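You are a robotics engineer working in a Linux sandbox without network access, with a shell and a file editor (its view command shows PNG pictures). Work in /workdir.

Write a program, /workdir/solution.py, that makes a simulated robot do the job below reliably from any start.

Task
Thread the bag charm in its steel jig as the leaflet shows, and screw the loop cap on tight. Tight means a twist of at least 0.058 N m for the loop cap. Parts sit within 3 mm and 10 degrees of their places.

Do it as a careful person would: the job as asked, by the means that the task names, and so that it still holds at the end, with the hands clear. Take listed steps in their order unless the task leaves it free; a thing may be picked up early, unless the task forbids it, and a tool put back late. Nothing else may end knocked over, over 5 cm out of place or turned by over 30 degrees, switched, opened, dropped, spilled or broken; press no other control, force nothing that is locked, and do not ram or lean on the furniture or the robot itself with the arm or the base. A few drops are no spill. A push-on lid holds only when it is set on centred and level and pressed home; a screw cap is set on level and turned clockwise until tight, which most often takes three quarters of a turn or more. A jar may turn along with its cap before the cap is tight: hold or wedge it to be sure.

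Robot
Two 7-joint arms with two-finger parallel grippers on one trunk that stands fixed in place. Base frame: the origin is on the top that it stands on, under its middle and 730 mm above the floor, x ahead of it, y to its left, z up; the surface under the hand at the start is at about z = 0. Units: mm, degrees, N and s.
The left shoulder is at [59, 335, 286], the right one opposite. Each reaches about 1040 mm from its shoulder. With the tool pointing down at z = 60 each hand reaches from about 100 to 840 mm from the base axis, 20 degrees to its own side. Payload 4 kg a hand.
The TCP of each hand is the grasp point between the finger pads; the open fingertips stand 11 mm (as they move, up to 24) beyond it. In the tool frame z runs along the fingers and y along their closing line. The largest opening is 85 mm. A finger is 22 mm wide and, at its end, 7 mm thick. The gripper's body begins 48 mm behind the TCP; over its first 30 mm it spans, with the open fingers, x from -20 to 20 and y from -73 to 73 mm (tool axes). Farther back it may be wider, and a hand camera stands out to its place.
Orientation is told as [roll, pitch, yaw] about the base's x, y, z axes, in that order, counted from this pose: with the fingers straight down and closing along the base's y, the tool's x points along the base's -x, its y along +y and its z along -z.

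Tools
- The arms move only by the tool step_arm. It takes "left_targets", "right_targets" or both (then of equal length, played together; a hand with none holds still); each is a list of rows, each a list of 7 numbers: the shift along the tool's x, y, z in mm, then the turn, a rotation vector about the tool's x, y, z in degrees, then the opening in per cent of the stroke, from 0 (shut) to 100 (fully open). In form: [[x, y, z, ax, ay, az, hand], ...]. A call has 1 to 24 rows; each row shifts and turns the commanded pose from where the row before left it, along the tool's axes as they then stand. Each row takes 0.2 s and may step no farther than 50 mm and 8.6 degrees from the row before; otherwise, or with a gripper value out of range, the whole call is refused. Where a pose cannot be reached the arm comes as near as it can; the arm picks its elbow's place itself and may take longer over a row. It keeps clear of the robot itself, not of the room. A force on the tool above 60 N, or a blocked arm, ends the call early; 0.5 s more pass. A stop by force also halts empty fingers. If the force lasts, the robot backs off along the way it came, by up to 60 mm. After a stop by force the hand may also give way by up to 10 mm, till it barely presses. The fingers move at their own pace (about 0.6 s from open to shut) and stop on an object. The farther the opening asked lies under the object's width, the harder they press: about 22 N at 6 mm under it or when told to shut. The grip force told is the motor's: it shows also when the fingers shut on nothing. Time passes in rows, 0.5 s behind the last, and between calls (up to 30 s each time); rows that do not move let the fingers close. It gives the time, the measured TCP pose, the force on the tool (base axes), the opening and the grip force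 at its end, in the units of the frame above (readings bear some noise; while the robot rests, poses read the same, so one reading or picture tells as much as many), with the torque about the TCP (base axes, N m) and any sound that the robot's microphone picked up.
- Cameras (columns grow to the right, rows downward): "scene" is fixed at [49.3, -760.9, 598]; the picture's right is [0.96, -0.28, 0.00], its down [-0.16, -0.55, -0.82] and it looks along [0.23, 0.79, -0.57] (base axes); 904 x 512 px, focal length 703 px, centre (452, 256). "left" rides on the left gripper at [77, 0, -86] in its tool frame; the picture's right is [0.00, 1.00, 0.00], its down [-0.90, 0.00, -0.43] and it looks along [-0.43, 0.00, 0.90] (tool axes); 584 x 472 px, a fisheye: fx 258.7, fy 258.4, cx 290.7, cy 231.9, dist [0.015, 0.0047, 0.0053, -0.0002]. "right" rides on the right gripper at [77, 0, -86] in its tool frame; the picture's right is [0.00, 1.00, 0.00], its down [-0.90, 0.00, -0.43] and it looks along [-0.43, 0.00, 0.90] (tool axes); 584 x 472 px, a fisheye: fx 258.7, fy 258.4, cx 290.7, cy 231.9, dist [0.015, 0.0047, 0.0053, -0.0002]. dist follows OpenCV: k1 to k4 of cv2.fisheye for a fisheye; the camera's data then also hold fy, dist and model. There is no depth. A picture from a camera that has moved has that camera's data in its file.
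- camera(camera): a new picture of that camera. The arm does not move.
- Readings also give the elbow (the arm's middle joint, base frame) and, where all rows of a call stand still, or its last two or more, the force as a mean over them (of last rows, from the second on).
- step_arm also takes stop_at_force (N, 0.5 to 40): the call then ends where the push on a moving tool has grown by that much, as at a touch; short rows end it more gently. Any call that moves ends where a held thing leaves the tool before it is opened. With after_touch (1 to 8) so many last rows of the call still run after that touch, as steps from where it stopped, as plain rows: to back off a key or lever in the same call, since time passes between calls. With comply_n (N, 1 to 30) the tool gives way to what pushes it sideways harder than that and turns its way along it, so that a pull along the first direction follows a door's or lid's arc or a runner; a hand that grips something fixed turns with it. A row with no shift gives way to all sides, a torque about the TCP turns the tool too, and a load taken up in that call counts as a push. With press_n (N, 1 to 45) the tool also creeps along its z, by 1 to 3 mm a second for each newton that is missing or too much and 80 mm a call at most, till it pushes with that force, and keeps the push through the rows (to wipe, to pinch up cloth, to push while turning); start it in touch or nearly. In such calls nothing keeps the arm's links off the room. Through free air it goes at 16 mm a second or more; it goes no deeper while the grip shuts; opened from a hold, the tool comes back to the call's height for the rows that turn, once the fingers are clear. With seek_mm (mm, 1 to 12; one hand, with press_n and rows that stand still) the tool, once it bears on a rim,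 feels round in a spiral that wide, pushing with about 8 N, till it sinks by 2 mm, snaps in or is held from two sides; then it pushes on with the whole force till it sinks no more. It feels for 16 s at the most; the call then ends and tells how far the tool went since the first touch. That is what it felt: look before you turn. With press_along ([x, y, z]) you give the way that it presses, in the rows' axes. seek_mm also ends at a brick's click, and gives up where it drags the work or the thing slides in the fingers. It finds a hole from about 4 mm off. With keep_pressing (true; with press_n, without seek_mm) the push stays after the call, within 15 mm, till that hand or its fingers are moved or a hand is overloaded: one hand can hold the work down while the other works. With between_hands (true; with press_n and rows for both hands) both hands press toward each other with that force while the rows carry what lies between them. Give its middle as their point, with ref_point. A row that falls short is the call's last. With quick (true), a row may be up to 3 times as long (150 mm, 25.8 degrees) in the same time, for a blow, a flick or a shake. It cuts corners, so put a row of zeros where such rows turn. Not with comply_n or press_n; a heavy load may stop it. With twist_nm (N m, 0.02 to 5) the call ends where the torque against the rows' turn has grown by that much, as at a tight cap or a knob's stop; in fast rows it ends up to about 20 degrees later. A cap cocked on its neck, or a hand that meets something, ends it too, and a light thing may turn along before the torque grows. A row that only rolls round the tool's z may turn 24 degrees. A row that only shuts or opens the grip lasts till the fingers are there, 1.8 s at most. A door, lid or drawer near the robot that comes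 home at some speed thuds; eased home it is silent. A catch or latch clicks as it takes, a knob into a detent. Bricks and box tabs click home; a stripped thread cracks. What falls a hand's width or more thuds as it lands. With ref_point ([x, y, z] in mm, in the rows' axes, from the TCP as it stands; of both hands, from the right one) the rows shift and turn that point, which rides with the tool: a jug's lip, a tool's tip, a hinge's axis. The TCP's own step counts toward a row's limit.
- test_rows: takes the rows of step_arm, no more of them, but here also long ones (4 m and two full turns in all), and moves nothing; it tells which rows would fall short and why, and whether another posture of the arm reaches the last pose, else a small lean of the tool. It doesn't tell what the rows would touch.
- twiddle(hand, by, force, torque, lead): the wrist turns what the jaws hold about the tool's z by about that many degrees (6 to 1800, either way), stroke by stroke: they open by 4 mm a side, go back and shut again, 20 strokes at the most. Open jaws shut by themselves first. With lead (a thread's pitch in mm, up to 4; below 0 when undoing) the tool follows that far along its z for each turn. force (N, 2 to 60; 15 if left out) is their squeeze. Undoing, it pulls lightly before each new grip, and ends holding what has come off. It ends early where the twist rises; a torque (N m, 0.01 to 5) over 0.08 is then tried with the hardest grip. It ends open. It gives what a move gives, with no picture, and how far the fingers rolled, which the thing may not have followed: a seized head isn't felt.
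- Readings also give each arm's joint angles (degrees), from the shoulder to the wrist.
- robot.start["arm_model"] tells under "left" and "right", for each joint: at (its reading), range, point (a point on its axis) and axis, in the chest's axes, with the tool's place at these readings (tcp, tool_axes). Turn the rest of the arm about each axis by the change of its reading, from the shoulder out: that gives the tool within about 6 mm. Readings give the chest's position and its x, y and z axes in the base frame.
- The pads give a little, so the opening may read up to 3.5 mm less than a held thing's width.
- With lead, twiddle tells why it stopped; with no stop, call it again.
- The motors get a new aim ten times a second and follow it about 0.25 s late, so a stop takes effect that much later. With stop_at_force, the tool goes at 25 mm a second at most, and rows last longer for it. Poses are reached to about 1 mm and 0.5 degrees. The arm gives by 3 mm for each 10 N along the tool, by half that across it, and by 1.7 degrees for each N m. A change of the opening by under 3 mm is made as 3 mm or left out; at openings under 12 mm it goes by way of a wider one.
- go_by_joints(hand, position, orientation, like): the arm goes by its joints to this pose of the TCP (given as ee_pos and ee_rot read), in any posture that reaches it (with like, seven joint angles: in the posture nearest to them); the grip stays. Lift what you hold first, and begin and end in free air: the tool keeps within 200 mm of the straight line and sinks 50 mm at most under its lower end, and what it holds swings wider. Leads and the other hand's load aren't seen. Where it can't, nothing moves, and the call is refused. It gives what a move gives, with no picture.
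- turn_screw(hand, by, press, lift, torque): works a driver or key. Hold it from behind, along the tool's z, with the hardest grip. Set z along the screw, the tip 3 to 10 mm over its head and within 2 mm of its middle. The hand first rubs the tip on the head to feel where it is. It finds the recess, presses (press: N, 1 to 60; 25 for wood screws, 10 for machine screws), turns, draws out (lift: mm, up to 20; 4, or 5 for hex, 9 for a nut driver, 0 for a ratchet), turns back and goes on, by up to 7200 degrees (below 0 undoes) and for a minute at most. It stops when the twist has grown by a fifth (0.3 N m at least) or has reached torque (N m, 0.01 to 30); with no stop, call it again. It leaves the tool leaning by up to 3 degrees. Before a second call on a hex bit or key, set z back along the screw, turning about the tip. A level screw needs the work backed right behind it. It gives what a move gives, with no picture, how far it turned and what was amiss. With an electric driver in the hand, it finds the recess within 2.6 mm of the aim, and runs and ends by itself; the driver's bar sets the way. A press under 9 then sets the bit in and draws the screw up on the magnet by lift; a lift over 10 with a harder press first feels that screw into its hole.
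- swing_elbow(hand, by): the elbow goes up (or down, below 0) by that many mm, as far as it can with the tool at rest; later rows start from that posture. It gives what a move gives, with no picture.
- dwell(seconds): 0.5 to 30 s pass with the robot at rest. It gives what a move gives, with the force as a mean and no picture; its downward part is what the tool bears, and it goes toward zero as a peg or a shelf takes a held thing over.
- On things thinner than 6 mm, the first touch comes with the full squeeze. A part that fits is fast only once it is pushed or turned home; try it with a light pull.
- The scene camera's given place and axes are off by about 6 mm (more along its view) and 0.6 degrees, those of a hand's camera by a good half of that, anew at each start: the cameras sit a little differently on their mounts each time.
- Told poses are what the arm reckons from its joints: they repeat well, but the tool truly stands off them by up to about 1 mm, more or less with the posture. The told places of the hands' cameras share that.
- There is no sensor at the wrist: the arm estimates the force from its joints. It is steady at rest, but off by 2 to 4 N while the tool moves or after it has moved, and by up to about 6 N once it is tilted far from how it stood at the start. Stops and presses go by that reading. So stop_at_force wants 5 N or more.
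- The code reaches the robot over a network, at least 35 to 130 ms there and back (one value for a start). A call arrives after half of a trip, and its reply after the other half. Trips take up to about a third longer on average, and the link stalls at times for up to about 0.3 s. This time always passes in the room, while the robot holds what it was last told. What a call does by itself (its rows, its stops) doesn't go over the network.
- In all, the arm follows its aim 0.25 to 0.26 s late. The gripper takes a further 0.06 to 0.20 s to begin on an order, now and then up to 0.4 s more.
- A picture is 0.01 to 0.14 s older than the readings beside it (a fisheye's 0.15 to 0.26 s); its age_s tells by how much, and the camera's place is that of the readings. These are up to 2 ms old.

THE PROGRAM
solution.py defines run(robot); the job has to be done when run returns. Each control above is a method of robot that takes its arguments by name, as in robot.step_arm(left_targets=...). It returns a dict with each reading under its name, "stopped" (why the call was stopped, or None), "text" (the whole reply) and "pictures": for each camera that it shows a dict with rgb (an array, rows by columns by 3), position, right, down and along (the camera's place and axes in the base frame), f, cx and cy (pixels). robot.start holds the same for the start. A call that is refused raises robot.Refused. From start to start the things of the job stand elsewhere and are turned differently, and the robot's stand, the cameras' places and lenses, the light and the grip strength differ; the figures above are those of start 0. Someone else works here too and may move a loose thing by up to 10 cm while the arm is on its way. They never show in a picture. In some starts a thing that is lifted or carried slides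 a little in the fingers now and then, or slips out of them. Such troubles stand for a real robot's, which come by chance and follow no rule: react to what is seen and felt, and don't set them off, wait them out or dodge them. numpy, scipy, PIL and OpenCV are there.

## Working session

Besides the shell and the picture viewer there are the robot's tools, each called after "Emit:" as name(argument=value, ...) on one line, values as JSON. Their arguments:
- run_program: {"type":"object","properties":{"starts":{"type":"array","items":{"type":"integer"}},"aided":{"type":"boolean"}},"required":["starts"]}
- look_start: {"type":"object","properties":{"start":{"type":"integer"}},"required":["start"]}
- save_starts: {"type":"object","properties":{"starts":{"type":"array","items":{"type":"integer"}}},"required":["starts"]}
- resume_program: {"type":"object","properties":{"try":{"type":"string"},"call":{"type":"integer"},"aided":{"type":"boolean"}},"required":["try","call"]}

Start 0 reads:
time_s: 0.0
left_ee_pos: [501.5, 208.8, 260.0]
left_ee_rot: [0.1, -0.1, 0.0]
left_ft_force: [0.0, 0.0, 0.0]
left_ft_torque: [0.0, 0.0, 0.0]
left_finger_gap: 85.3
left_grasp_force: 0.2
left_joint angles: [-12.5, 28.9, -43.8, 85.8, 20.5, 73.5, 146.4]
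left_elbow: [252.9, 380.0, 656.0]
right_ee_pos: [513.1, -267.4, 280.5]
right_ee_rot: [0.0, -0.1, 0.0]
right_ft_force: [0.0, 0.0, 0.0]
right_ft_torque: [0.0, 0.0, 0.0]
right_finger_gap: 85.3
right_grasp_force: 0.2
right_joint angles: [-28.6, 34.3, -62.5, 83.1, 30.4, 80.8, 145.5]
right_elbow: [260.2, -449.1, 637.1]
chest position: [0.0, -0.1, 285.7]
chest axes: [[1.0, 0.0004, 0.0], [-0.0004, 1.0, 0.0], [0.0, 0.0, 1.0]]
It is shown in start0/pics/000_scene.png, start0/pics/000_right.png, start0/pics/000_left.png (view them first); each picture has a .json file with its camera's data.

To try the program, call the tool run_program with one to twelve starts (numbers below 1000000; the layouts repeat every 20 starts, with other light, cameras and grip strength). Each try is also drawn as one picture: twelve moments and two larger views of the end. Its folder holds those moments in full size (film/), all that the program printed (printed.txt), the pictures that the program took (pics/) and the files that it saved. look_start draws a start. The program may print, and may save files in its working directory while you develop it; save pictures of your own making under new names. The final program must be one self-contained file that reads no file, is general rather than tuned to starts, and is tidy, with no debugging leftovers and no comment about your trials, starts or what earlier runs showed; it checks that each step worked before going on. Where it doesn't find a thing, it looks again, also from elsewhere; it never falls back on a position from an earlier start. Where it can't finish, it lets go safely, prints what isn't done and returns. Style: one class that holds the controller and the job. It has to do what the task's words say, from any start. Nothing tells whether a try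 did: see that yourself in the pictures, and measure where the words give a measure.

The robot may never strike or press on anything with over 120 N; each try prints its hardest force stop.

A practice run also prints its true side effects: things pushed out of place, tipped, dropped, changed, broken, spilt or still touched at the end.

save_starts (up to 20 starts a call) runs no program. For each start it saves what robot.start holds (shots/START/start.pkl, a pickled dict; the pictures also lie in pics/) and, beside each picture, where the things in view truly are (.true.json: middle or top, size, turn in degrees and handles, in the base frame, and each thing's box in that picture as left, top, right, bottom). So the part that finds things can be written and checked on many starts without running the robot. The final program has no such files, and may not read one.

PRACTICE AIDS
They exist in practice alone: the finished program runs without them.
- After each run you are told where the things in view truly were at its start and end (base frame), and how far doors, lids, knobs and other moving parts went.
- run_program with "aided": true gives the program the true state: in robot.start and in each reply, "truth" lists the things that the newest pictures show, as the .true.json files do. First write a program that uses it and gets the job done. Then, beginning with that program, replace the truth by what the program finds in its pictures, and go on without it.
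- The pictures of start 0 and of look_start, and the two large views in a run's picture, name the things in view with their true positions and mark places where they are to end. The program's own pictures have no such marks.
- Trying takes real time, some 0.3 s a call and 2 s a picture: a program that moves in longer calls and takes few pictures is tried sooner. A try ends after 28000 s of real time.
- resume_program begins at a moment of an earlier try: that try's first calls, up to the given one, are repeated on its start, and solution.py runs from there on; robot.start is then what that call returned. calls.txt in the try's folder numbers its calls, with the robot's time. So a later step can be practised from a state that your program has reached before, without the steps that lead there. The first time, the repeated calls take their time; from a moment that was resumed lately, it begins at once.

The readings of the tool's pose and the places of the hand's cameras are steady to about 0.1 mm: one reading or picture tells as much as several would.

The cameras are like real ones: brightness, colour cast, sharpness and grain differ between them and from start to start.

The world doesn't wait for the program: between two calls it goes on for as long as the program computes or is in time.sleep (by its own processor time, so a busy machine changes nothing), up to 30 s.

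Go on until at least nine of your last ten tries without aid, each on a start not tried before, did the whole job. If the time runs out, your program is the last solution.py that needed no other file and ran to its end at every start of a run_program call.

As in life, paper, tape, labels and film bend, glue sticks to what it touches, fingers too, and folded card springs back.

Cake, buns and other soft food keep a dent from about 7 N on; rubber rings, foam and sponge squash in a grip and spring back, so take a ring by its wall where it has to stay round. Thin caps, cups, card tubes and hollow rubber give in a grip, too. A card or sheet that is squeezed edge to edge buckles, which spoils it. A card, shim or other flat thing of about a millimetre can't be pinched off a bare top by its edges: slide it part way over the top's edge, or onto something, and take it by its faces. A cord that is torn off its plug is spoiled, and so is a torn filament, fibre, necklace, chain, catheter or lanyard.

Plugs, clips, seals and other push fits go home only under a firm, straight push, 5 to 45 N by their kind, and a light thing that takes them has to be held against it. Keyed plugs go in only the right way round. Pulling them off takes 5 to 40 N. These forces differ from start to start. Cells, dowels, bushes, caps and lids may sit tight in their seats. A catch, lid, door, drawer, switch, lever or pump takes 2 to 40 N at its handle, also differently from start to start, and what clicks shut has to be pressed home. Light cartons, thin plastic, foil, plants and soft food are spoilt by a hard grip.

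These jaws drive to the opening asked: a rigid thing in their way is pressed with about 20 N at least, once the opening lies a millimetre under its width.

```bash
cd /workdir; ls -laR . | head -50; cat start0/pics/*.json; nproc; python3 -V
```

```text
.:
total 16
drwxr-xr-x  4 agent agent 4096 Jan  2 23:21 .
drwxr-xr-x 22 root  root  4096 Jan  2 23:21 ..
drwxr-xr-x  2 agent agent 4096 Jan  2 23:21 pics
drwxr-xr-x  3 agent agent 4096 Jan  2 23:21 start0

./pics:
total 8
drwxr-xr-x 2 agent agent 4096 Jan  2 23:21 .
drwxr-xr-x 4 agent agent 4096 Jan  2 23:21 ..

./start0:
total 12
drwxr-xr-x 3 agent agent 4096 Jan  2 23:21 .
drwxr-xr-x 4 agent agent 4096 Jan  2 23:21 ..
drwxr-xr-x 2 agent agent 4096 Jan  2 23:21 pics

./start0/pics:
total 1352
drwxr-xr-x 2 agent agent   4096 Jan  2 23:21 .
drwxr-xr-x 3 agent agent   4096 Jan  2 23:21 ..
-rw-r--r-- 1 agent agent    268 Jan  1  1970 000_left.json
-rw-r--r-- 1 agent agent 388934 Jan  1  1970 000_left.png
-rw-r--r-- 1 agent agent    266 Jan  1  1970 000_right.json
-rw-r--r-- 1 agent agent 374596 Jan  1  1970 000_right.png
-rw-r--r-- 1 agent agent    193 Jan  1  1970 000_scene.json
-rw-r--r-- 1 agent agent 596510 Jan  1  1970 000_scene.png
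{"position": [424.9, 208.6, 346.8], "right": [-0.0024, 1.0, -0.0001], "down": [0.9023, 0.0022, 0.4311], "along": [0.4311, 0.0009, -0.9023], "f": 258.7, "cx": 290.7, "cy": 231.9, "fy": 258.4, "dist": [0.015, 0.0047, 0.0053, -0.0002], "model": "fisheye", "age_s": 0.208}{"position": [435.9, -267.2, 366.2], "right": [-0.003, 1.0, -0.0005], "down": [0.9024, 0.0029, 0.431], "along": [0.431, 0.0008, -0.9024], "f": 258.7, "cx": 290.7, "cy": 231.9, "fy": 258.4, "dist": [0.015, 0.0047, 0.0053, -0.0002], "model": "fisheye", "age_s": 0.238}{"position": [49.3, -760.9, 598.0], "right": [0.9602, -0.2793, 0.0], "down": [-0.1588, -0.5457, -0.8228], "along": [0.2298, 0.79, -0.5684], "f": 703.4, "cx": 452.0, "cy": 256.0, "age_s": 0.037}2
Python 3.13.15
```

View /workdir/start0/pics/000_scene.png

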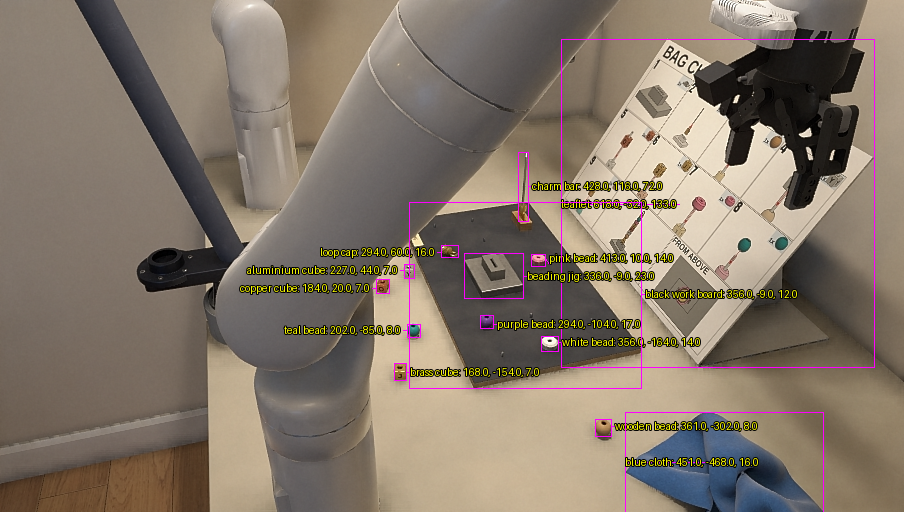

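View /workdir/start0/pics/000_right.png

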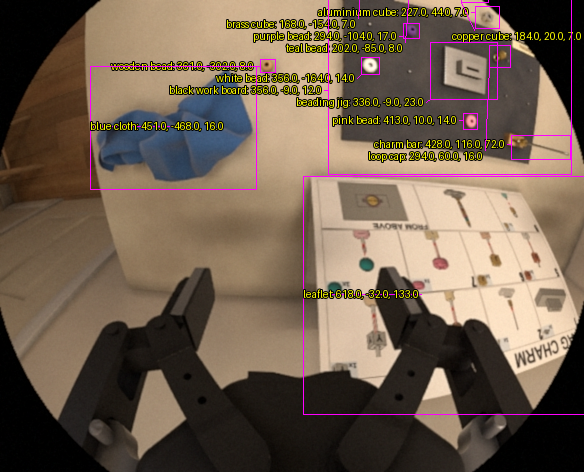

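View /workdir/start0/pics/000_left.png

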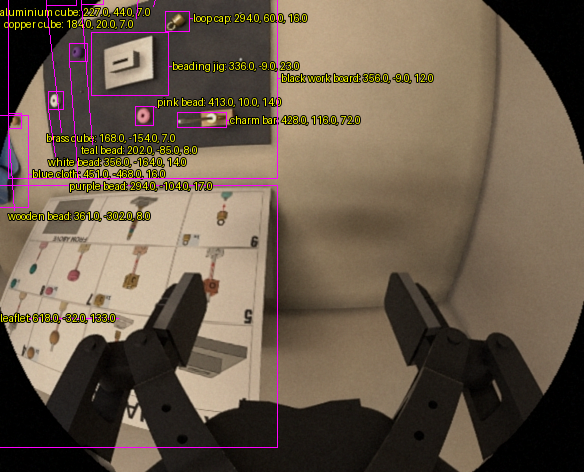

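Emit:
save_starts(starts=[0,1,2,3,4,5,6,7,8,9,10,11,12,13,14,15,16,17,18,19])

```text
shots/0: start.pkl, pics/000_scene.true.json, pics/000_right.true.json, pics/000_left.true.json
shots/1: start.pkl, pics/000_scene.true.json, pics/000_right.true.json, pics/000_left.true.json
shots/2: start.pkl, pics/000_scene.true.json, pics/000_right.true.json, pics/000_left.true.json
shots/3: start.pkl, pics/000_scene.true.json, pics/000_right.true.json, pics/000_left.true.json
shots/4: start.pkl, pics/000_scene.true.json, pics/000_right.true.json, pics/000_left.true.json
shots/5: start.pkl, pics/000_scene.true.json, pics/000_right.true.json, pics/000_left.true.json
shots/6: start.pkl, pics/000_scene.true.json, pics/000_right.true.json, pics/000_left.true.json
shots/7: start.pkl, pics/000_scene.true.json, pics/000_right.true.json, pics/000_left.true.json
shots/8: start.pkl, pics/000_scene.true.json, pics/000_right.true.json, pics/000_left.true.json
shots/9: start.pkl, pics/000_scene.true.json, pics/000_right.true.json, pics/000_left.true.json
shots/10: start.pkl, pics/000_scene.true.json, pics/000_right.true.json, pics/000_left.true.json
shots/11: start.pkl, pics/000_scene.true.json, pics/000_right.true.json, pics/000_left.true.json
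shots/12: start.pkl, pics/000_scene.true.json, pics/000_right.true.json, pics/000_left.true.json
shots/13: start.pkl, pics/000_scene.true.json, pics/000_right.true.json, pics/000_left.true.json
shots/14: start.pkl, pics/000_scene.true.json, pics/000_right.true.json, pics/000_left.true.json
shots/15: start.pkl, pics/000_scene.true.json, pics/000_right.true.json, pics/000_left.true.json
shots/16: start.pkl, pics/000_scene.true.json, pics/000_right.true.json, pics/000_left.true.json
shots/17: start.pkl, pics/000_scene.true.json, pics/000_right.true.json, pics/000_left.true.json
shots/18: start.pkl, pics/000_scene.true.json, pics/000_right.true.json, pics/000_left.true.json
shots/19: start.pkl, pics/000_scene.true.json, pics/000_right.true.json, pics/000_left.true.json
```

Emit:
look_start(start=1)

```text
time_s: 0.0
left_ee_pos: [397.8, 369.4, 286.0]
left_ee_rot: [0.0, 0.1, 0.0]
left_ft_force: [0.0, 0.0, 0.0]
left_ft_torque: [0.0, 0.0, 0.0]
left_finger_gap: 85.0
left_grasp_force: 0.1
left_joint angles: [60.7, 25.2, 95.0, 105.7, -25.6, 78.0, -139.5]
left_elbow: [160.8, 174.9, 664.1]
right_ee_pos: [373.1, 48.7, 337.9]
right_ee_rot: [0.0, 0.0, 0.0]
right_ft_force: [0.0, 0.0, 0.0]
right_ft_torque: [0.0, 0.0, 0.0]
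right_finger_gap: 85.0
right_grasp_force: 0.1
right_joint angles: [53.8, 24.9, 5.9, 68.8, -2.5, 86.5, 131.7]
right_elbow: [169.0, -190.0, 666.9]
chest position: [0.2, 0.0, 285.9]
chest axes: [[1.0, 0.0, 0.0], [0.0, 1.0, 0.0], [0.0, 0.0, 1.0]]
pictures: runs/002_start1/pics/000_scene.png, runs/002_start1/pics/000_right.png, runs/002_start1/pics/000_left.png
```

```bash
cd /workdir; cat shots/0/pics/000_scene.true.json; echo; python3 -c "
import pickle
d=pickle.load(open('shots/0/start.pkl','rb'))
for k,v in d.items():
    if k!='pictures': print(k,v)
print({k:list(v.keys()) for k,v in d['pictures'].items()})
"; python3 -c "import cv2,scipy,numpy;print(cv2.__version__,scipy.__version__,numpy.__version__)"; pip list 2>/dev/null; free -g; which gcc g++ cc
```

```text
{"time_s": 0.0, "things": [{"name": "charm bar", "centre": [428.0, 116.0, 72.0], "size": [22.0, 12.0, 127.0], "yaw": -90.0, "tilt": 0, "foot_top_z": [9.0, 136.0], "box": [518, 152, 528, 221]}, {"name": "wooden bead", "centre": [361.0, -302.0, 8.0], "size": [18.0, 18.0, 16.0], "yaw": -68.0, "tilt": 0, "foot_top_z": [0.0, 16.0], "box": [595, 419, 611, 436]}, {"name": "aluminium cube", "centre": [227.0, 44.0, 7.0], "size": [14.0, 14.0, 14.0], "yaw": -106.0, "tilt": 0, "foot_top_z": [0.0, 14.0], "box": [404, 264, 414, 278]}, {"name": "copper cube", "centre": [184.0, 20.0, 7.0], "size": [14.0, 14.0, 14.0], "yaw": -119.0, "tilt": 0, "foot_top_z": [0.0, 14.0], "box": [376, 279, 389, 293]}, {"name": "brass cube", "centre": [168.0, -154.0, 7.0], "size": [14.0, 14.0, 14.0], "yaw": -13.0, "tilt": 0, "foot_top_z": [0.0, 14.0], "box": [394, 363, 406, 380]}, {"name": "pink bead", "centre": [413.0, 10.0, 14.0], "size": [20.0, 20.0, 10.0], "yaw": -158.0, "tilt": 0, "foot_top_z": [9.0, 19.0], "box": [531, 254, 545, 266]}, {"name":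 "teal bead", "centre": [202.0, -85.0, 8.0], "size": [17.0, 17.0, 15.0], "yaw": -151.0, "tilt": 0, "foot_top_z": [0.0, 15.0], "box": [407, 324, 420, 337]}, {"name": "loop cap", "centre": [294.0, 60.0, 16.0], "size": [16.0, 14.0, 26.0], "yaw": 34.0, "tilt": 90, "foot_top_z": [8.0, 24.0], "box": [441, 245, 458, 257]}, {"name": "leaflet", "centre": [618.0, -32.0, 133.0], "size": [420.0, 193.0, 265.0], "yaw": -91.0, "tilt": 0, "foot_top_z": [0.0, 265.0], "box": [561, 39, 874, 367]}, {"name": "white bead", "centre": [356.0, -164.0, 14.0], "size": [20.0, 20.0, 10.0], "yaw": -90.0, "tilt": 0, "foot_top_z": [9.0, 19.0], "box": [541, 336, 558, 351]}, {"name": "blue cloth", "centre": [451.0, -468.0, 16.0], "corners": [[360.0, -358.0, 1.0], [427.0, -587.0, 4.0], [498.0, -569.0, 5.0], [454.0, -323.0, 10.0]], "top_z": 50.0, "own_corners": [[498.0, -569.0, 5.0], [446.0, -472.0, 1.0], [360.0, -358.0, 1.0], [518.0, -488.0, 1.0]], "lies_open": 0.26, "box": [625, 412, 823, 512]}, {"name": "black work board", "centre": [356.0, -9.0, 12.0], "size": [380.0, 220.0, 23.0], "yaw": -90.0, "tilt": 0, "foot_top_z": [0.0, 23.0], "box": [409, 202, 641, 388]}, {"name": "beading jig", "centre": [336.0, -9.0, 23.0], "size": [80.0, 60.0, 28.0], "yaw": -90.0, "tilt": 0, "foot_top_z": [9.0, 37.0], "box": [464, 253, 523, 298]}, {"name": "purple bead", "centre": [294.0, -104.0, 17.0], "size": [17.0, 17.0, 15.0], "yaw": -90.0, "tilt": 0, "foot_top_z": [9.0, 24.0], "box": [480, 315, 493, 328]}]}
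stopped None
text time_s: 0.0
left_ee_pos: [501.5, 208.8, 260.0]
left_ee_rot: [0.1, -0.1, 0.0]
left_ft_force: [0.0, 0.0, 0.0]
left_ft_torque: [0.0, 0.0, 0.0]
left_finger_gap: 85.3
left_grasp_force: 0.2
left_joint angles: [-12.5, 28.9, -43.8, 85.8, 20.5, 73.5, 146.4]
left_elbow: [252.9, 380.0, 656.0]
right_ee_pos: [513.1, -267.4, 280.5]
right_ee_rot: [0.0, -0.1, 0.0]
right_ft_force: [0.0, 0.0, 0.0]
right_ft_torque: [0.0, 0.0, 0.0]
right_finger_gap: 85.3
right_grasp_force: 0.2
right_joint angles: [-28.6, 34.3, -62.5, 83.1, 30.4, 80.8, 145.5]
right_elbow: [260.2, -449.1, 637.1]
chest position: [0.0, -0.1, 285.7]
chest axes: [[1.0, 0.0004, 0.0], [-0.0004, 1.0, 0.0], [0.0, 0.0, 1.0]]
time_s 0.0
left_ee_pos [501.5, 208.8, 260.0]
left_ee_rot [0.1, -0.1, 0.0]
left_ft_force [0.0, 0.0, 0.0]
left_ft_torque [0.0, 0.0, 0.0]
left_finger_gap 85.3
left_grasp_force 0.2
left_joint angles [-12.5, 28.9, -43.8, 85.8, 20.5, 73.5, 146.4]
left_elbow [252.9, 380.0, 656.0]
right_ee_pos [513.1, -267.4, 280.5]
right_ee_rot [0.0, -0.1, 0.0]
right_ft_force [0.0, 0.0, 0.0]
right_ft_torque [0.0, 0.0, 0.0]
right_finger_gap 85.3
right_grasp_force 0.2
right_joint angles [-28.6, 34.3, -62.5, 83.1, 30.4, 80.8, 145.5]
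right_elbow [260.2, -449.1, 637.1]
chest position [0.0, -0.1, 285.7]
chest axes [[1.0, 0.0004, 0.0], [-0.0004, 1.0, 0.0], [0.0, 0.0, 1.0]]
arm_model {'left': {'at': [-12.54, 28.86, -43.8, 85.81, 20.48, 73.5, 146.45], 'range': [[-175.0, 175.0], [-126.0, 126.0], [-175.0, 175.0], [2.0, 145.0], [-175.0, 175.0], [-117.0, 117.0], [-175.0, 175.0]], 'point': [[60.0, 330.0, -128.3], [58.8, 335.2, 0.0], [156.6, 363.5, 184.3], [252.9, 380.2, 370.7], [416.8, 264.6, 313.7], [501.4, 208.4, 283.7], [501.5, 208.4, 116.2]], 'axis': [[0.0, 0.0, -1.0], [-0.2172, 0.9761, 0.0], [0.4711, 0.1048, 0.8758], [0.435, 0.8361, -0.3341], [0.7997, -0.5293, -0.2835], [0.5523, 0.8336, 0.0016], [0.0013, 0.001, -1.0]], 'slides': [False, False, False, False, False, False, False], 'tcp': [501.7, 208.5, -25.8], 'tool_axes': [[-1.0, -0.0004, -0.0013], [-0.0004, 1.0, 0.001], [0.0013, 0.001, -1.0]]}, 'right': {'at': [-28.6, 34.26, -62.5, 83.14, 30.41, 80.76, 145.49], 'range': [[-175.0, 175.0], [-126.0, 126.0], [-175.0, 175.0], [2.0, 145.0], [-175.0, 175.0], [-117.0, 117.0], [-175.0, 175.0]], 'point': [[60.0, -330.0, -128.3], [57.4, -334.7, 0.0], [158.3, -397.0, 173.9], [259.6, -448.9, 351.0], [426.4, -327.4, 321.0], [512.5, -268.0, 304.1], [512.6, -267.8, 136.6]], 'axis': [[0.0, 0.0, 1.0], [0.4787, 0.878, 0.0], [-0.4942, 0.2695, -0.8265], [-0.4227, 0.7563, 0.4993], [-0.8133, -0.5597, 0.1593], [-0.567, 0.8237, -0.0005], [-0.0014, -0.0004, 1.0]], 'slides': [False, False, False, False, False, False, False], 'tcp': [512.8, -267.7, -5.4], 'tool_axes': [[-1.0, -0.0004, -0.0014], [-0.0004, 1.0, 0.0004], [0.0014, 0.0004, -1.0]]}}
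{'scene': ['position', 'right', 'down', 'along', 'f', 'cx', 'cy', 'age_s', 'rgb'], 'right': ['position', 'right', 'down', 'along', 'f', 'cx', 'cy', 'fy', 'dist', 'model', 'age_s', 'rgb'], 'left': ['position', 'right', 'down', 'along', 'f', 'cx', 'cy', 'fy', 'dist', 'model', 'age_s', 'rgb']}
4.12.0 1.16.1 2.3.5
               total        used        free      shared  buff/cache   available
Mem:               3           0           3           0           0           3
Swap:              0           0           0which: no gcc in (/usr/local/sbin:/usr/local/bin:/usr/sbin:/usr/bin:/sbin:/bin)
which: no g++ in (/usr/local/sbin:/usr/local/bin:/usr/sbin:/usr/bin:/sbin:/bin)
which: no cc in (/usr/local/sbin:/usr/local/bin:/usr/sbin:/usr/bin:/sbin:/bin)
```

```bash
cd /workdir; mkdir -p v; python3 -c "
import cv2,numpy as np
for g in range(5):
    ims=[cv2.imread(f'shots/{i}/pics/000_scene.png') for i in range(g*4,g*4+4)]
    cv2.imwrite(f'v/sc{g}.png',np.vstack([np.hstack(ims[:2]),np.hstack(ims[2:])]))
"
```

```text
(no output)
```

View /workdir/v/sc0.png

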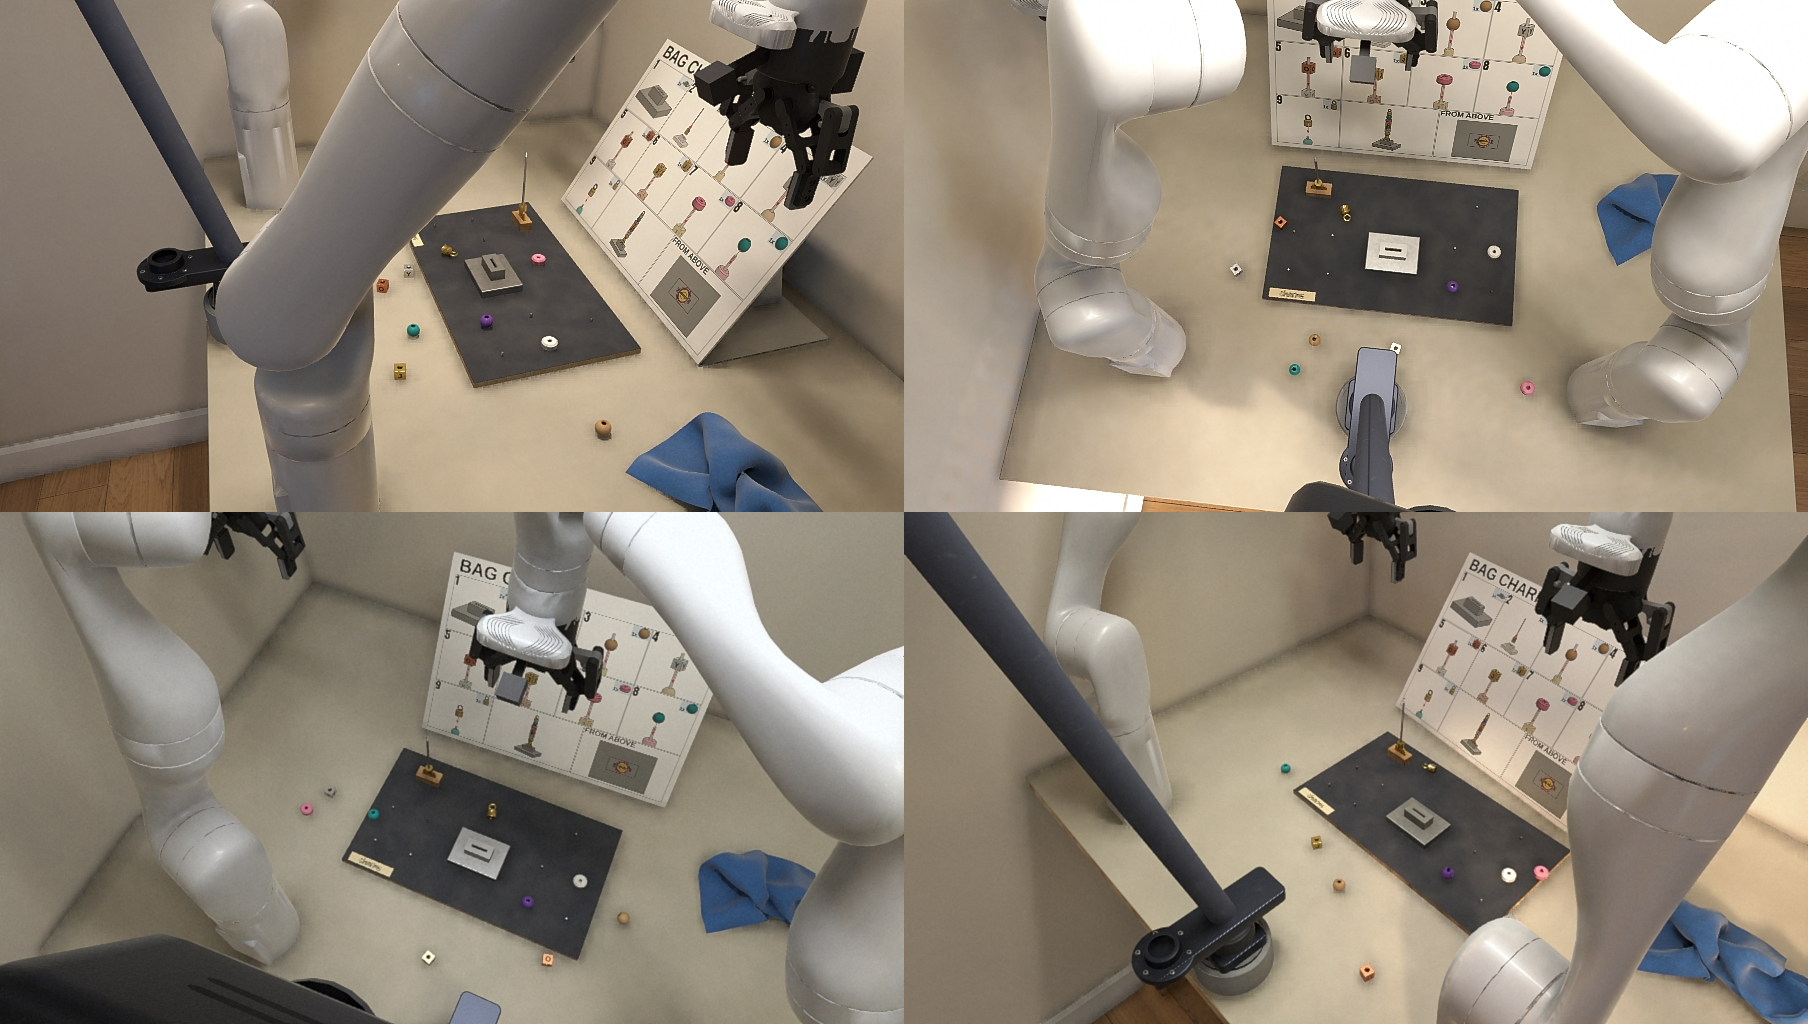

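View /workdir/v/sc1.png

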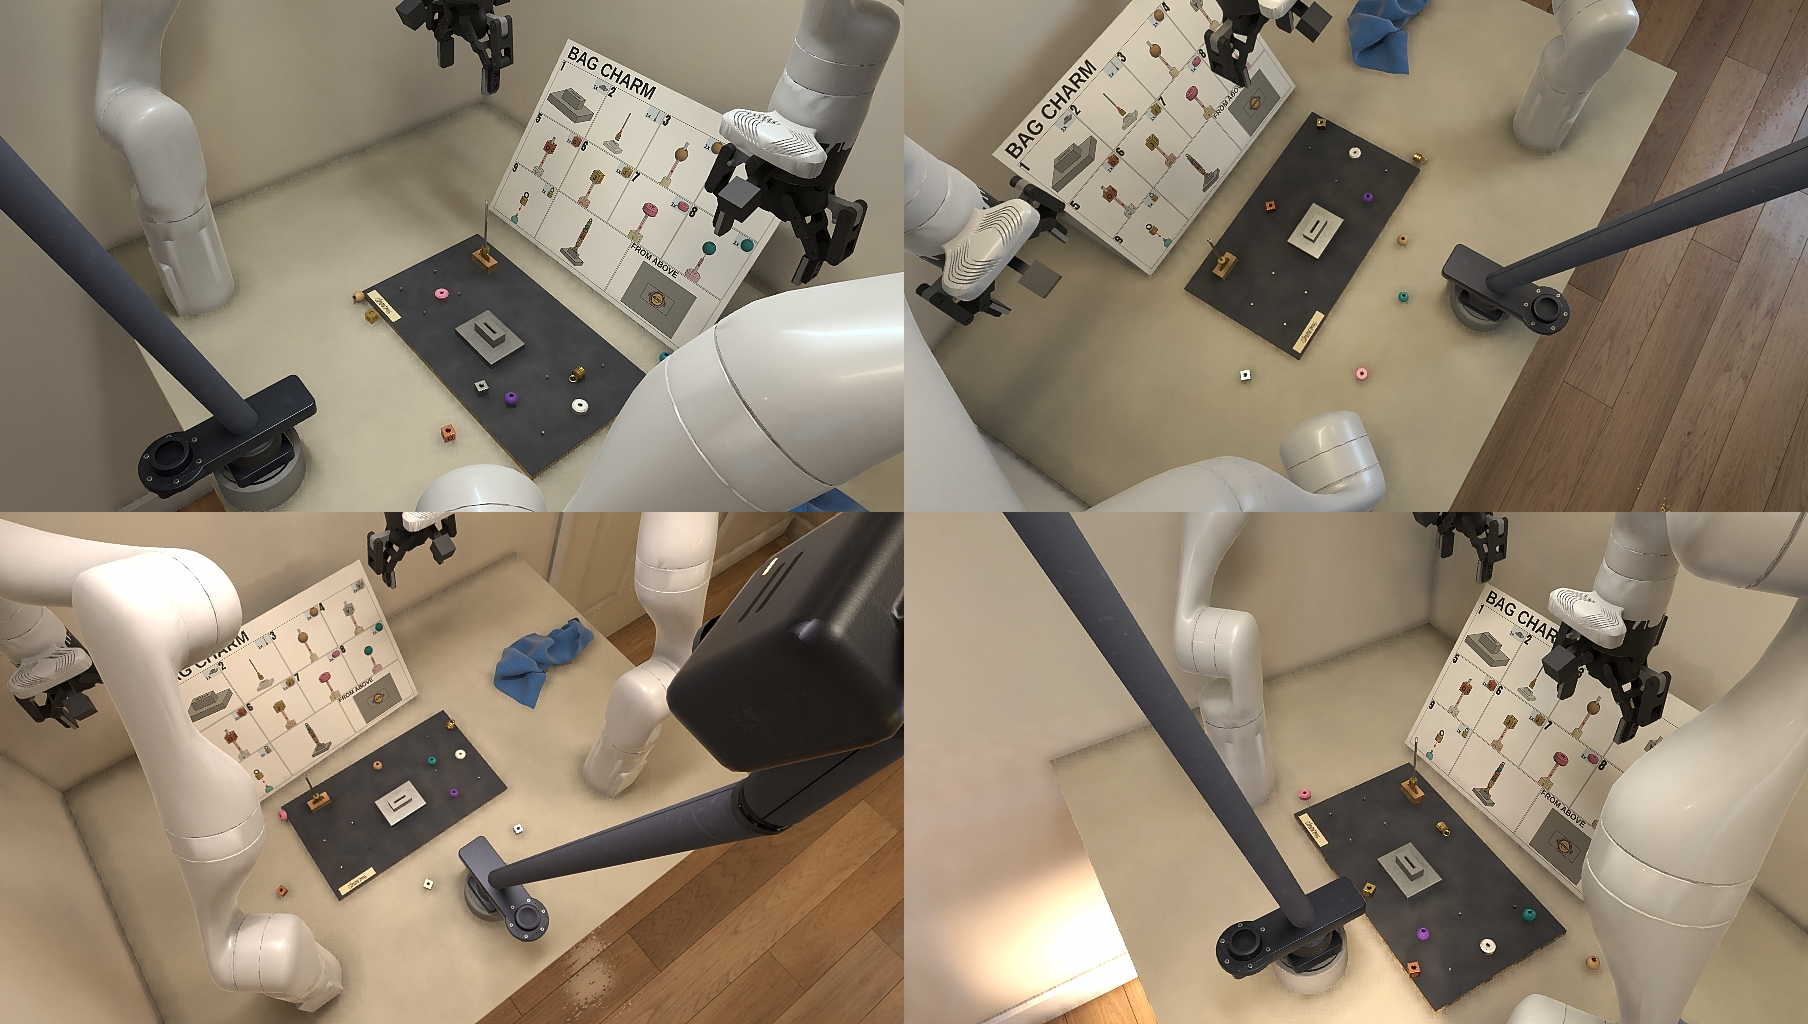

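View /workdir/v/sc2.png

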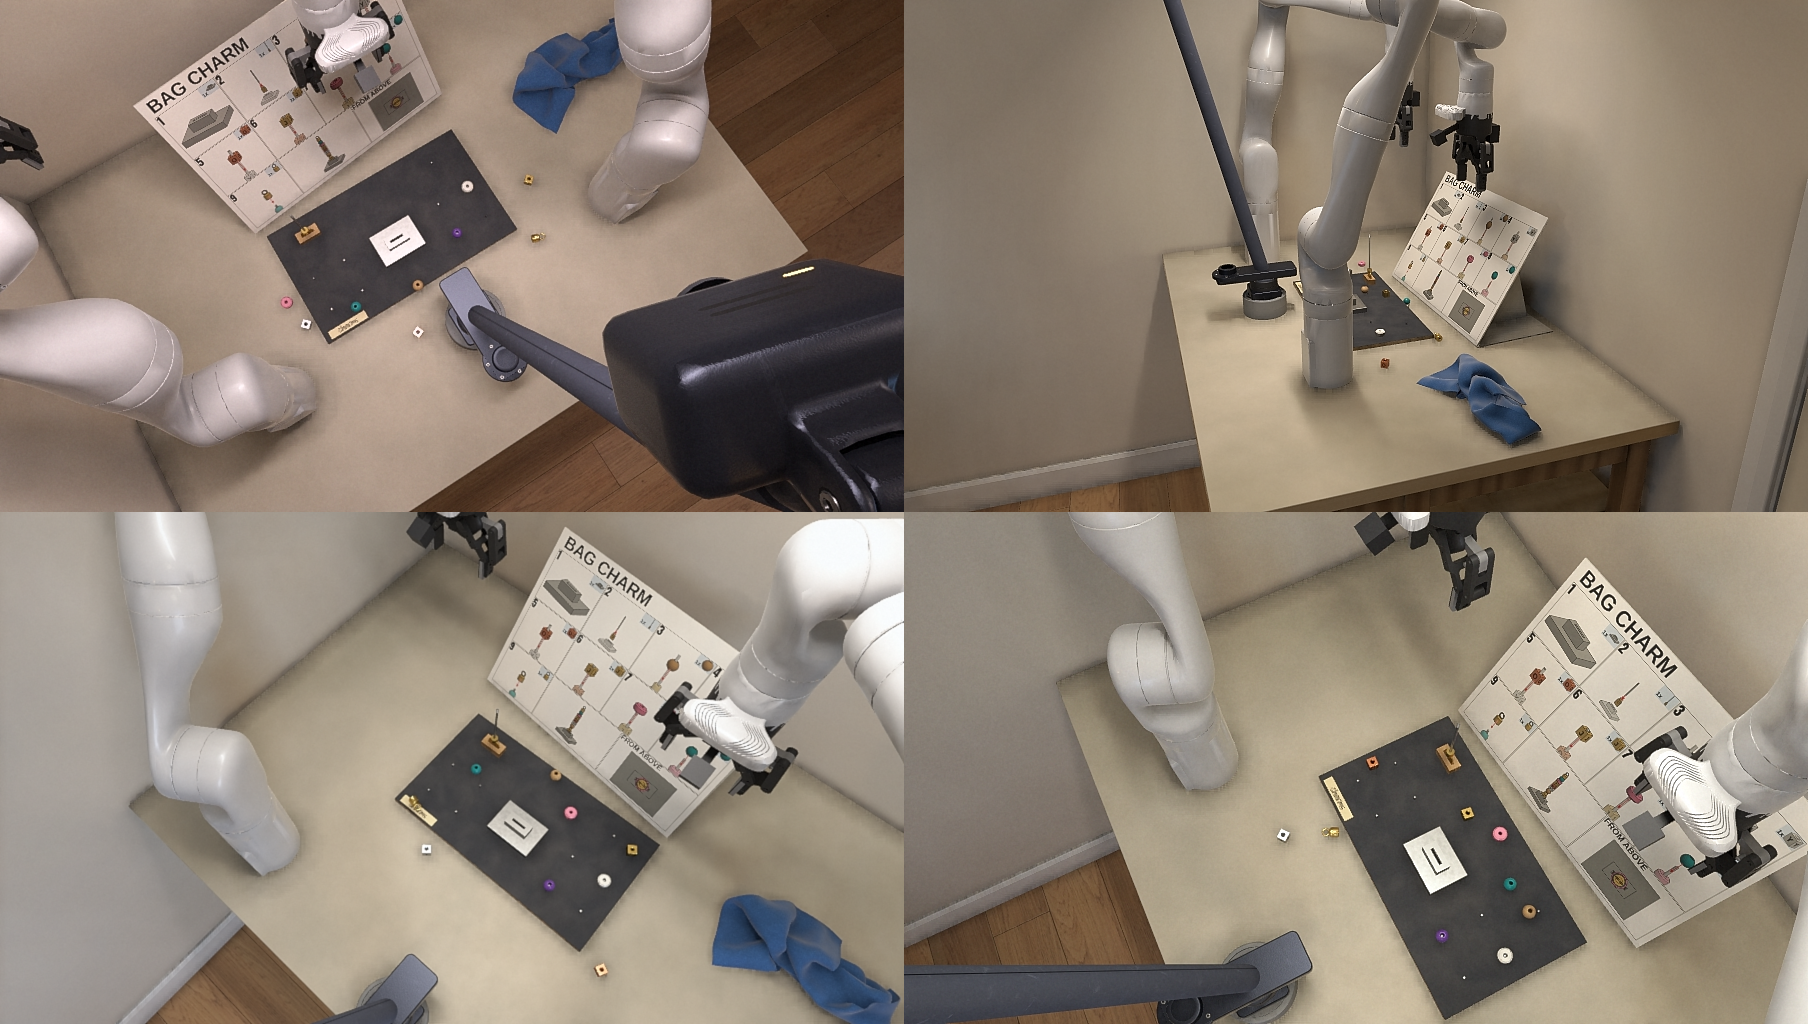

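```bash
cd /workdir; cat > tr.py <<'E'
import json,glob,pickle
def truth(s):
    T={}
    for f in glob.glob(f'/workdir/shots/{s}/pics/*.true.json'):
        for t in json.load(open(f))['things']:
            T[t['name']]=t
    return T
if __name__=='__main__':
    names=set()
    for s in range(20): names|=set(truth(s))
    for n in sorted(names):
        print(n)
        out=[]
        for s in range(20):
            t=truth(s).get(n)
            out.append(f"{s}:"+(','.join(str(int(x)) for x in t['centre'])+f"/{int(t.get('yaw',0))}"+(f"/t{t['tilt']}" if t.get('tilt') else '') if t else '-'))
        print('  ',' '.join(out))
E
python3 tr.py
```

```text
aluminium cube
   0:227,44,7/-106 1:186,226,7/134 2:293,353,7/-4 3:298,-209,7/-114/t90 4:274,-69,16/166 5:252,293,7/41 6:67,-112,7/-9 7:81,77,7/-117 8:145,246,7/135 9:242,126,16/134 10:215,130,7/-50 11:112,171,7/-143 12:156,116,16/-170 13:281,149,7/35/t90 14:52,112,7/73 15:329,-78,16/-171 16:215,244,7/-165 17:104,146,7/-85 18:99,-29,7/-59 19:291,-83,16/-91
beading jig
   0:336,-9,23/-90 1:236,-9,23/-90 2:286,91,23/-90 3:336,-9,23/-90 4:336,-9,23/-90 5:286,41,23/-90 6:236,41,23/-90 7:186,41,23/-90 8:186,41,23/-90 9:186,-59,23/-90 10:336,41,23/-90 11:286,41,23/-90 12:236,91,23/-90 13:286,-59,23/-90 14:186,41,23/-90 15:236,-59,23/-90 16:236,-9,23/-90 17:286,41,23/-90 18:236,-59,23/-90 19:286,41,23/-90
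black work board
   0:356,-9,12/-90 1:256,-9,12/-90 2:306,91,12/-90 3:356,-9,12/-90 4:356,-9,12/-90 5:306,41,12/-90 6:256,41,12/-90 7:206,41,12/-90 8:206,41,12/-90 9:206,-59,12/-90 10:356,41,12/-90 11:306,41,12/-90 12:256,91,12/-90 13:306,-59,12/-90 14:206,41,12/-90 15:256,-59,12/-90 16:256,-9,12/-90 17:306,41,12/-90 18:256,-59,12/-90 19:306,41,12/-90
blue cloth
   0:451,-468,16/0 1:- 2:- 3:451,-468,16/0 4:451,-468,16/0 5:- 6:351,-418,16/0 7:- 8:- 9:- 10:451,-418,16/0 11:401,-418,16/0 12:- 13:401,-519,16/0 14:- 15:351,-518,16/0 16:351,-469,16/0 17:- 18:351,-518,16/0 19:401,-418,16/0
brass cube
   0:168,-154,7/-13 1:92,-27,7/78 2:113,96,7/-15 3:201,71,7/153 4:233,131,7/-170/t90 5:385,-132,16/-63 6:78,85,7/-148 7:119,42,16/-58 8:161,-215,7/44 9:287,-30,16/-177 10:424,-119,16/-55 11:360,79,16/172 12:315,18,16/-179 13:348,-145,16/74 14:311,155,16/136 15:188,67,16/88 16:293,-145,16/2 17:326,-235,7/159 18:348,-53,16/-38 19:338,-105,16/150
charm bar
   0:428,116,72/-90 1:328,116,72/-90 2:378,216,72/-90 3:428,116,72/-90 4:428,116,72/-90 5:378,166,72/-90 6:328,166,72/-90 7:278,166,72/-90 8:278,166,72/-90 9:278,66,72/-90 10:428,166,72/-90 11:378,166,72/-90 12:328,216,72/-90 13:378,66,72/-90 14:278,166,72/-90 15:328,66,72/-90 16:328,116,72/-90 17:378,166,72/-90 18:328,66,72/-90 19:378,166,72/-90
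copper cube
   0:184,20,7/-119 1:266,168,16/-124 2:178,-59,7/-75/t90 3:107,-132,7/-104 4:204,-92,7/75 5:373,43,16/-136 6:220,305,7/-71 7:103,-91,16/70 8:34,92,7/-156 9:175,-328,7/50 10:244,-187,7/-119 11:275,210,16/-94 12:223,-97,16/-98 13:170,-158,7/2 14:315,53,16/-158 15:226,117,16/151 16:356,165,16/-39 17:351,-56,16/99 18:386,190,7/55 19:440,121,7/173
leaflet
   0:618,-32,133/-91 1:499,-6,133/-90 2:570,65,133/-88 3:609,8,133/-96 4:622,15,133/-89 5:569,30,133/-91 6:509,88,133/-86 7:451,75,133/-85 8:453,49,133/-83 9:462,-101,133/-86 10:605,47,133/-97 11:549,33,133/-85 12:502,134,133/-96 13:580,-75,133/-90 14:466,88,133/-91 15:499,-86,133/-94 16:513,-39,133/-90 17:566,27,133/-91 18:524,-80,133/-92 19:572,59,133/-88
loop cap
   0:294,60,16/34/t90 1:292,69,16/-68/t90 2:362,101,16/104/t90 3:441,63,16/-165/t90 4:384,-127,16/-80/t90 5:205,-166,7/92/t90 6:324,-139,16/31/t90 7:274,74,16/-1/t90 8:64,-173,7/-19/t90 9:320,-254,7/180/t90 10:260,194,16/-17/t90 11:174,146,7/-117/t90 12:325,-115,7/12/t90 13:199,106,16/-139/t90 14:337,215,7/10/t90 15:184,-19,16/-95/t90 16:177,-213,7/-149/t90 17:172,124,7/174/t90 18:107,-181,7/60/t90 19:244,110,16/49/t90
pink bead
   0:413,10,14/-158 1:56,-226,5/33 2:251,373,5/-9 3:393,-193,14/89 4:334,99,14/-172 5:103,198,5/16 6:347,237,10/-159/t54 7:132,260,5/98 8:196,257,5/-108 9:302,200,5/175 10:414,-8,14/60 11:387,33,14/-140 12:156,215,14/16 13:423,-243,9/-68/t43 14:103,-9,14/-109 15:147,190,5/-32 16:126,207,5/-73 17:214,28,14/-141 18:260,8,14/37 19:359,328,5/18
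purple bead
   0:294,-104,17/-90 1:194,-104,17/-90 2:244,-4,17/-90 3:294,-104,17/-90 4:294,-104,17/-90 5:244,-54,17/-90 6:194,-54,17/-90 7:144,-54,17/-90 8:144,-54,17/-90 9:144,-154,17/-90 10:294,-54,17/-90 11:244,-54,17/-90 12:194,-4,17/-90 13:244,-154,17/-90 14:144,-54,17/-90 15:194,-154,17/-90 16:194,-104,17/-90 17:244,-54,17/-90 18:194,-154,17/-90 19:244,-54,17/-90
teal bead
   0:202,-85,8/-151 1:45,117,8/-112 2:281,268,17/-80 3:270,229,8/-62 4:508,-173,8/96 5:109,61,8/-22 6:276,-59,17/-151 7:284,-106,17/-141 8:125,159,17/103 9:325,-70,8/83/t50 10:374,160,17/-46 11:362,-35,17/57 12:216,246,17/-56 13:344,43,17/-158 14:218,-55,17/-130 15:275,-142,17/46 16:291,-242,8/32 17:107,107,8/88 18:162,-91,17/117 19:211,209,17/160
white bead
   0:356,-164,14/-90 1:256,-164,14/-90 2:306,-64,14/-90 3:356,-164,14/-90 4:356,-164,14/-90 5:306,-114,14/-90 6:256,-114,14/-90 7:206,-114,14/-90 8:206,-114,14/-90 9:206,-214,14/-90 10:356,-114,14/-90 11:306,-114,14/-90 12:256,-64,14/-90 13:306,-214,14/-90 14:206,-114,14/-90 15:256,-214,14/-90 16:256,-164,14/-90 17:306,-114,14/-90 18:256,-214,14/-90 19:306,-114,14/-90
wooden bead
   0:361,-302,8/-68 1:92,93,8/-48 2:280,-140,9/-177/t66 3:173,-9,8/91 4:237,174,9/36/t68 5:158,-22,8/124 6:329,34,17/-129 7:311,-201,8/72 8:101,51,17/-49 9:246,7,17/-116 10:452,51,17/93 11:365,-79,17/-83 12:221,-150,8/11 13:362,178,8/-64 14:297,-93,17/140 15:106,-179,8/72 16:225,-275,8/-145 17:158,-184,8/-137 18:128,62,8/-48 19:170,-50,8/-173
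```

```bash
cd /workdir; cat > base.py <<'E'
import pickle
import numpy as np, cv2
from scipy.spatial.transform import Rotation as Rot
R0=np.diag([-1.,1,-1])
def rot(rpy): return Rot.from_euler('xyz',rpy,degrees=True).as_matrix()@R0
def rpy(R): return Rot.from_matrix(R@R0).as_euler('xyz',degrees=True)
class B:
    def __init__(s,robot):
        s.r=robot; s.st=robot.start; s.open={'left':100,'right':100}; s.n=0; s.log=[]
    def pose(s,h): return np.array(s.st[h+'_ee_pos']),rot(s.st[h+'_ee_rot'])
    def step(s,h,rows,**k):
        s.st=s.r.step_arm(**{h+'_targets':[list(map(float,r)) for r in rows]},**k)
        return s.st
    def move(s,h,p,R=None,op=None,v=40,w=8,**k):
        p0,Ra=s.pose(h)
        if R is None: R=Ra
        if op is not None: s.open[h]=op
        p=np.array(p,float)
        rv=Rot.from_matrix(Ra.T@R).as_rotvec(degrees=True)
        n=int(max(1,np.ceil(np.linalg.norm(p-p0)/v),np.ceil(np.linalg.norm(rv)/w)))
        rows=[]
        for i in range(n):
            Ri=Ra@Rot.from_rotvec(rv*i/n,degrees=True).as_matrix()
            rows.append([*(Ri.T@(p-p0)/n),*(rv/n),s.open[h]])
        for i in range(0,n,24):
            s.step(h,rows[i:i+24],**k)
            if s.st['stopped']: break
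        print('move',h,np.round(p,1),np.round(rpy(R),1),'->',s.st[h+'_ee_pos'],s.st[h+'_ee_rot'],s.st[h+'_ft_force'],s.st[h+'_finger_gap'],s.st[h+'_joint angles'],s.st['stopped'],s.st['time_s'],list(s.st['pictures']))
    def pic(s,c,tag=''):
        r=s.r.camera(camera=c)
        d=dict(r['pictures'][c]); d['st']={k:v for k,v in r.items() if k!='pictures'}; d['last']={k:v for k,v in s.st.items() if k!='pictures'}
        pickle.dump(d,open(f'p{s.n:03d}_{tag}.pkl','wb')); s.n+=1
        return d
E
cat base.py > solution.py; cat >> solution.py <<'E'
def run(robot):
    b=B(robot)
    h='right'
    b.move('left',[400,400,300])
    print(b.st['text'])
    b.move(h,[400,-200,300])
    R=rot([0,-45,0])
    up=np.array([134,0,265.])/297; nn=np.array([-265,0,134.])/297
    for t in (215,130,45):
        for y in ((-190,-85,20,125) if t!=130 else (125,20,-85,-190)):
            q=np.array([522,y,0])+up*t
            cam=q+nn*135
            p=cam-R@np.array([77,0,-86])
            if t==45 and y>100: p[1]=40
            if p[2]<60: p=p+up*(60-p[2])
            if t==130 and y>100: p[1]=60
            b.move(h,p,R)
            d=b.pic(h,f'leaf')
    print(d['st'])
E
```

```text
(no output)
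```

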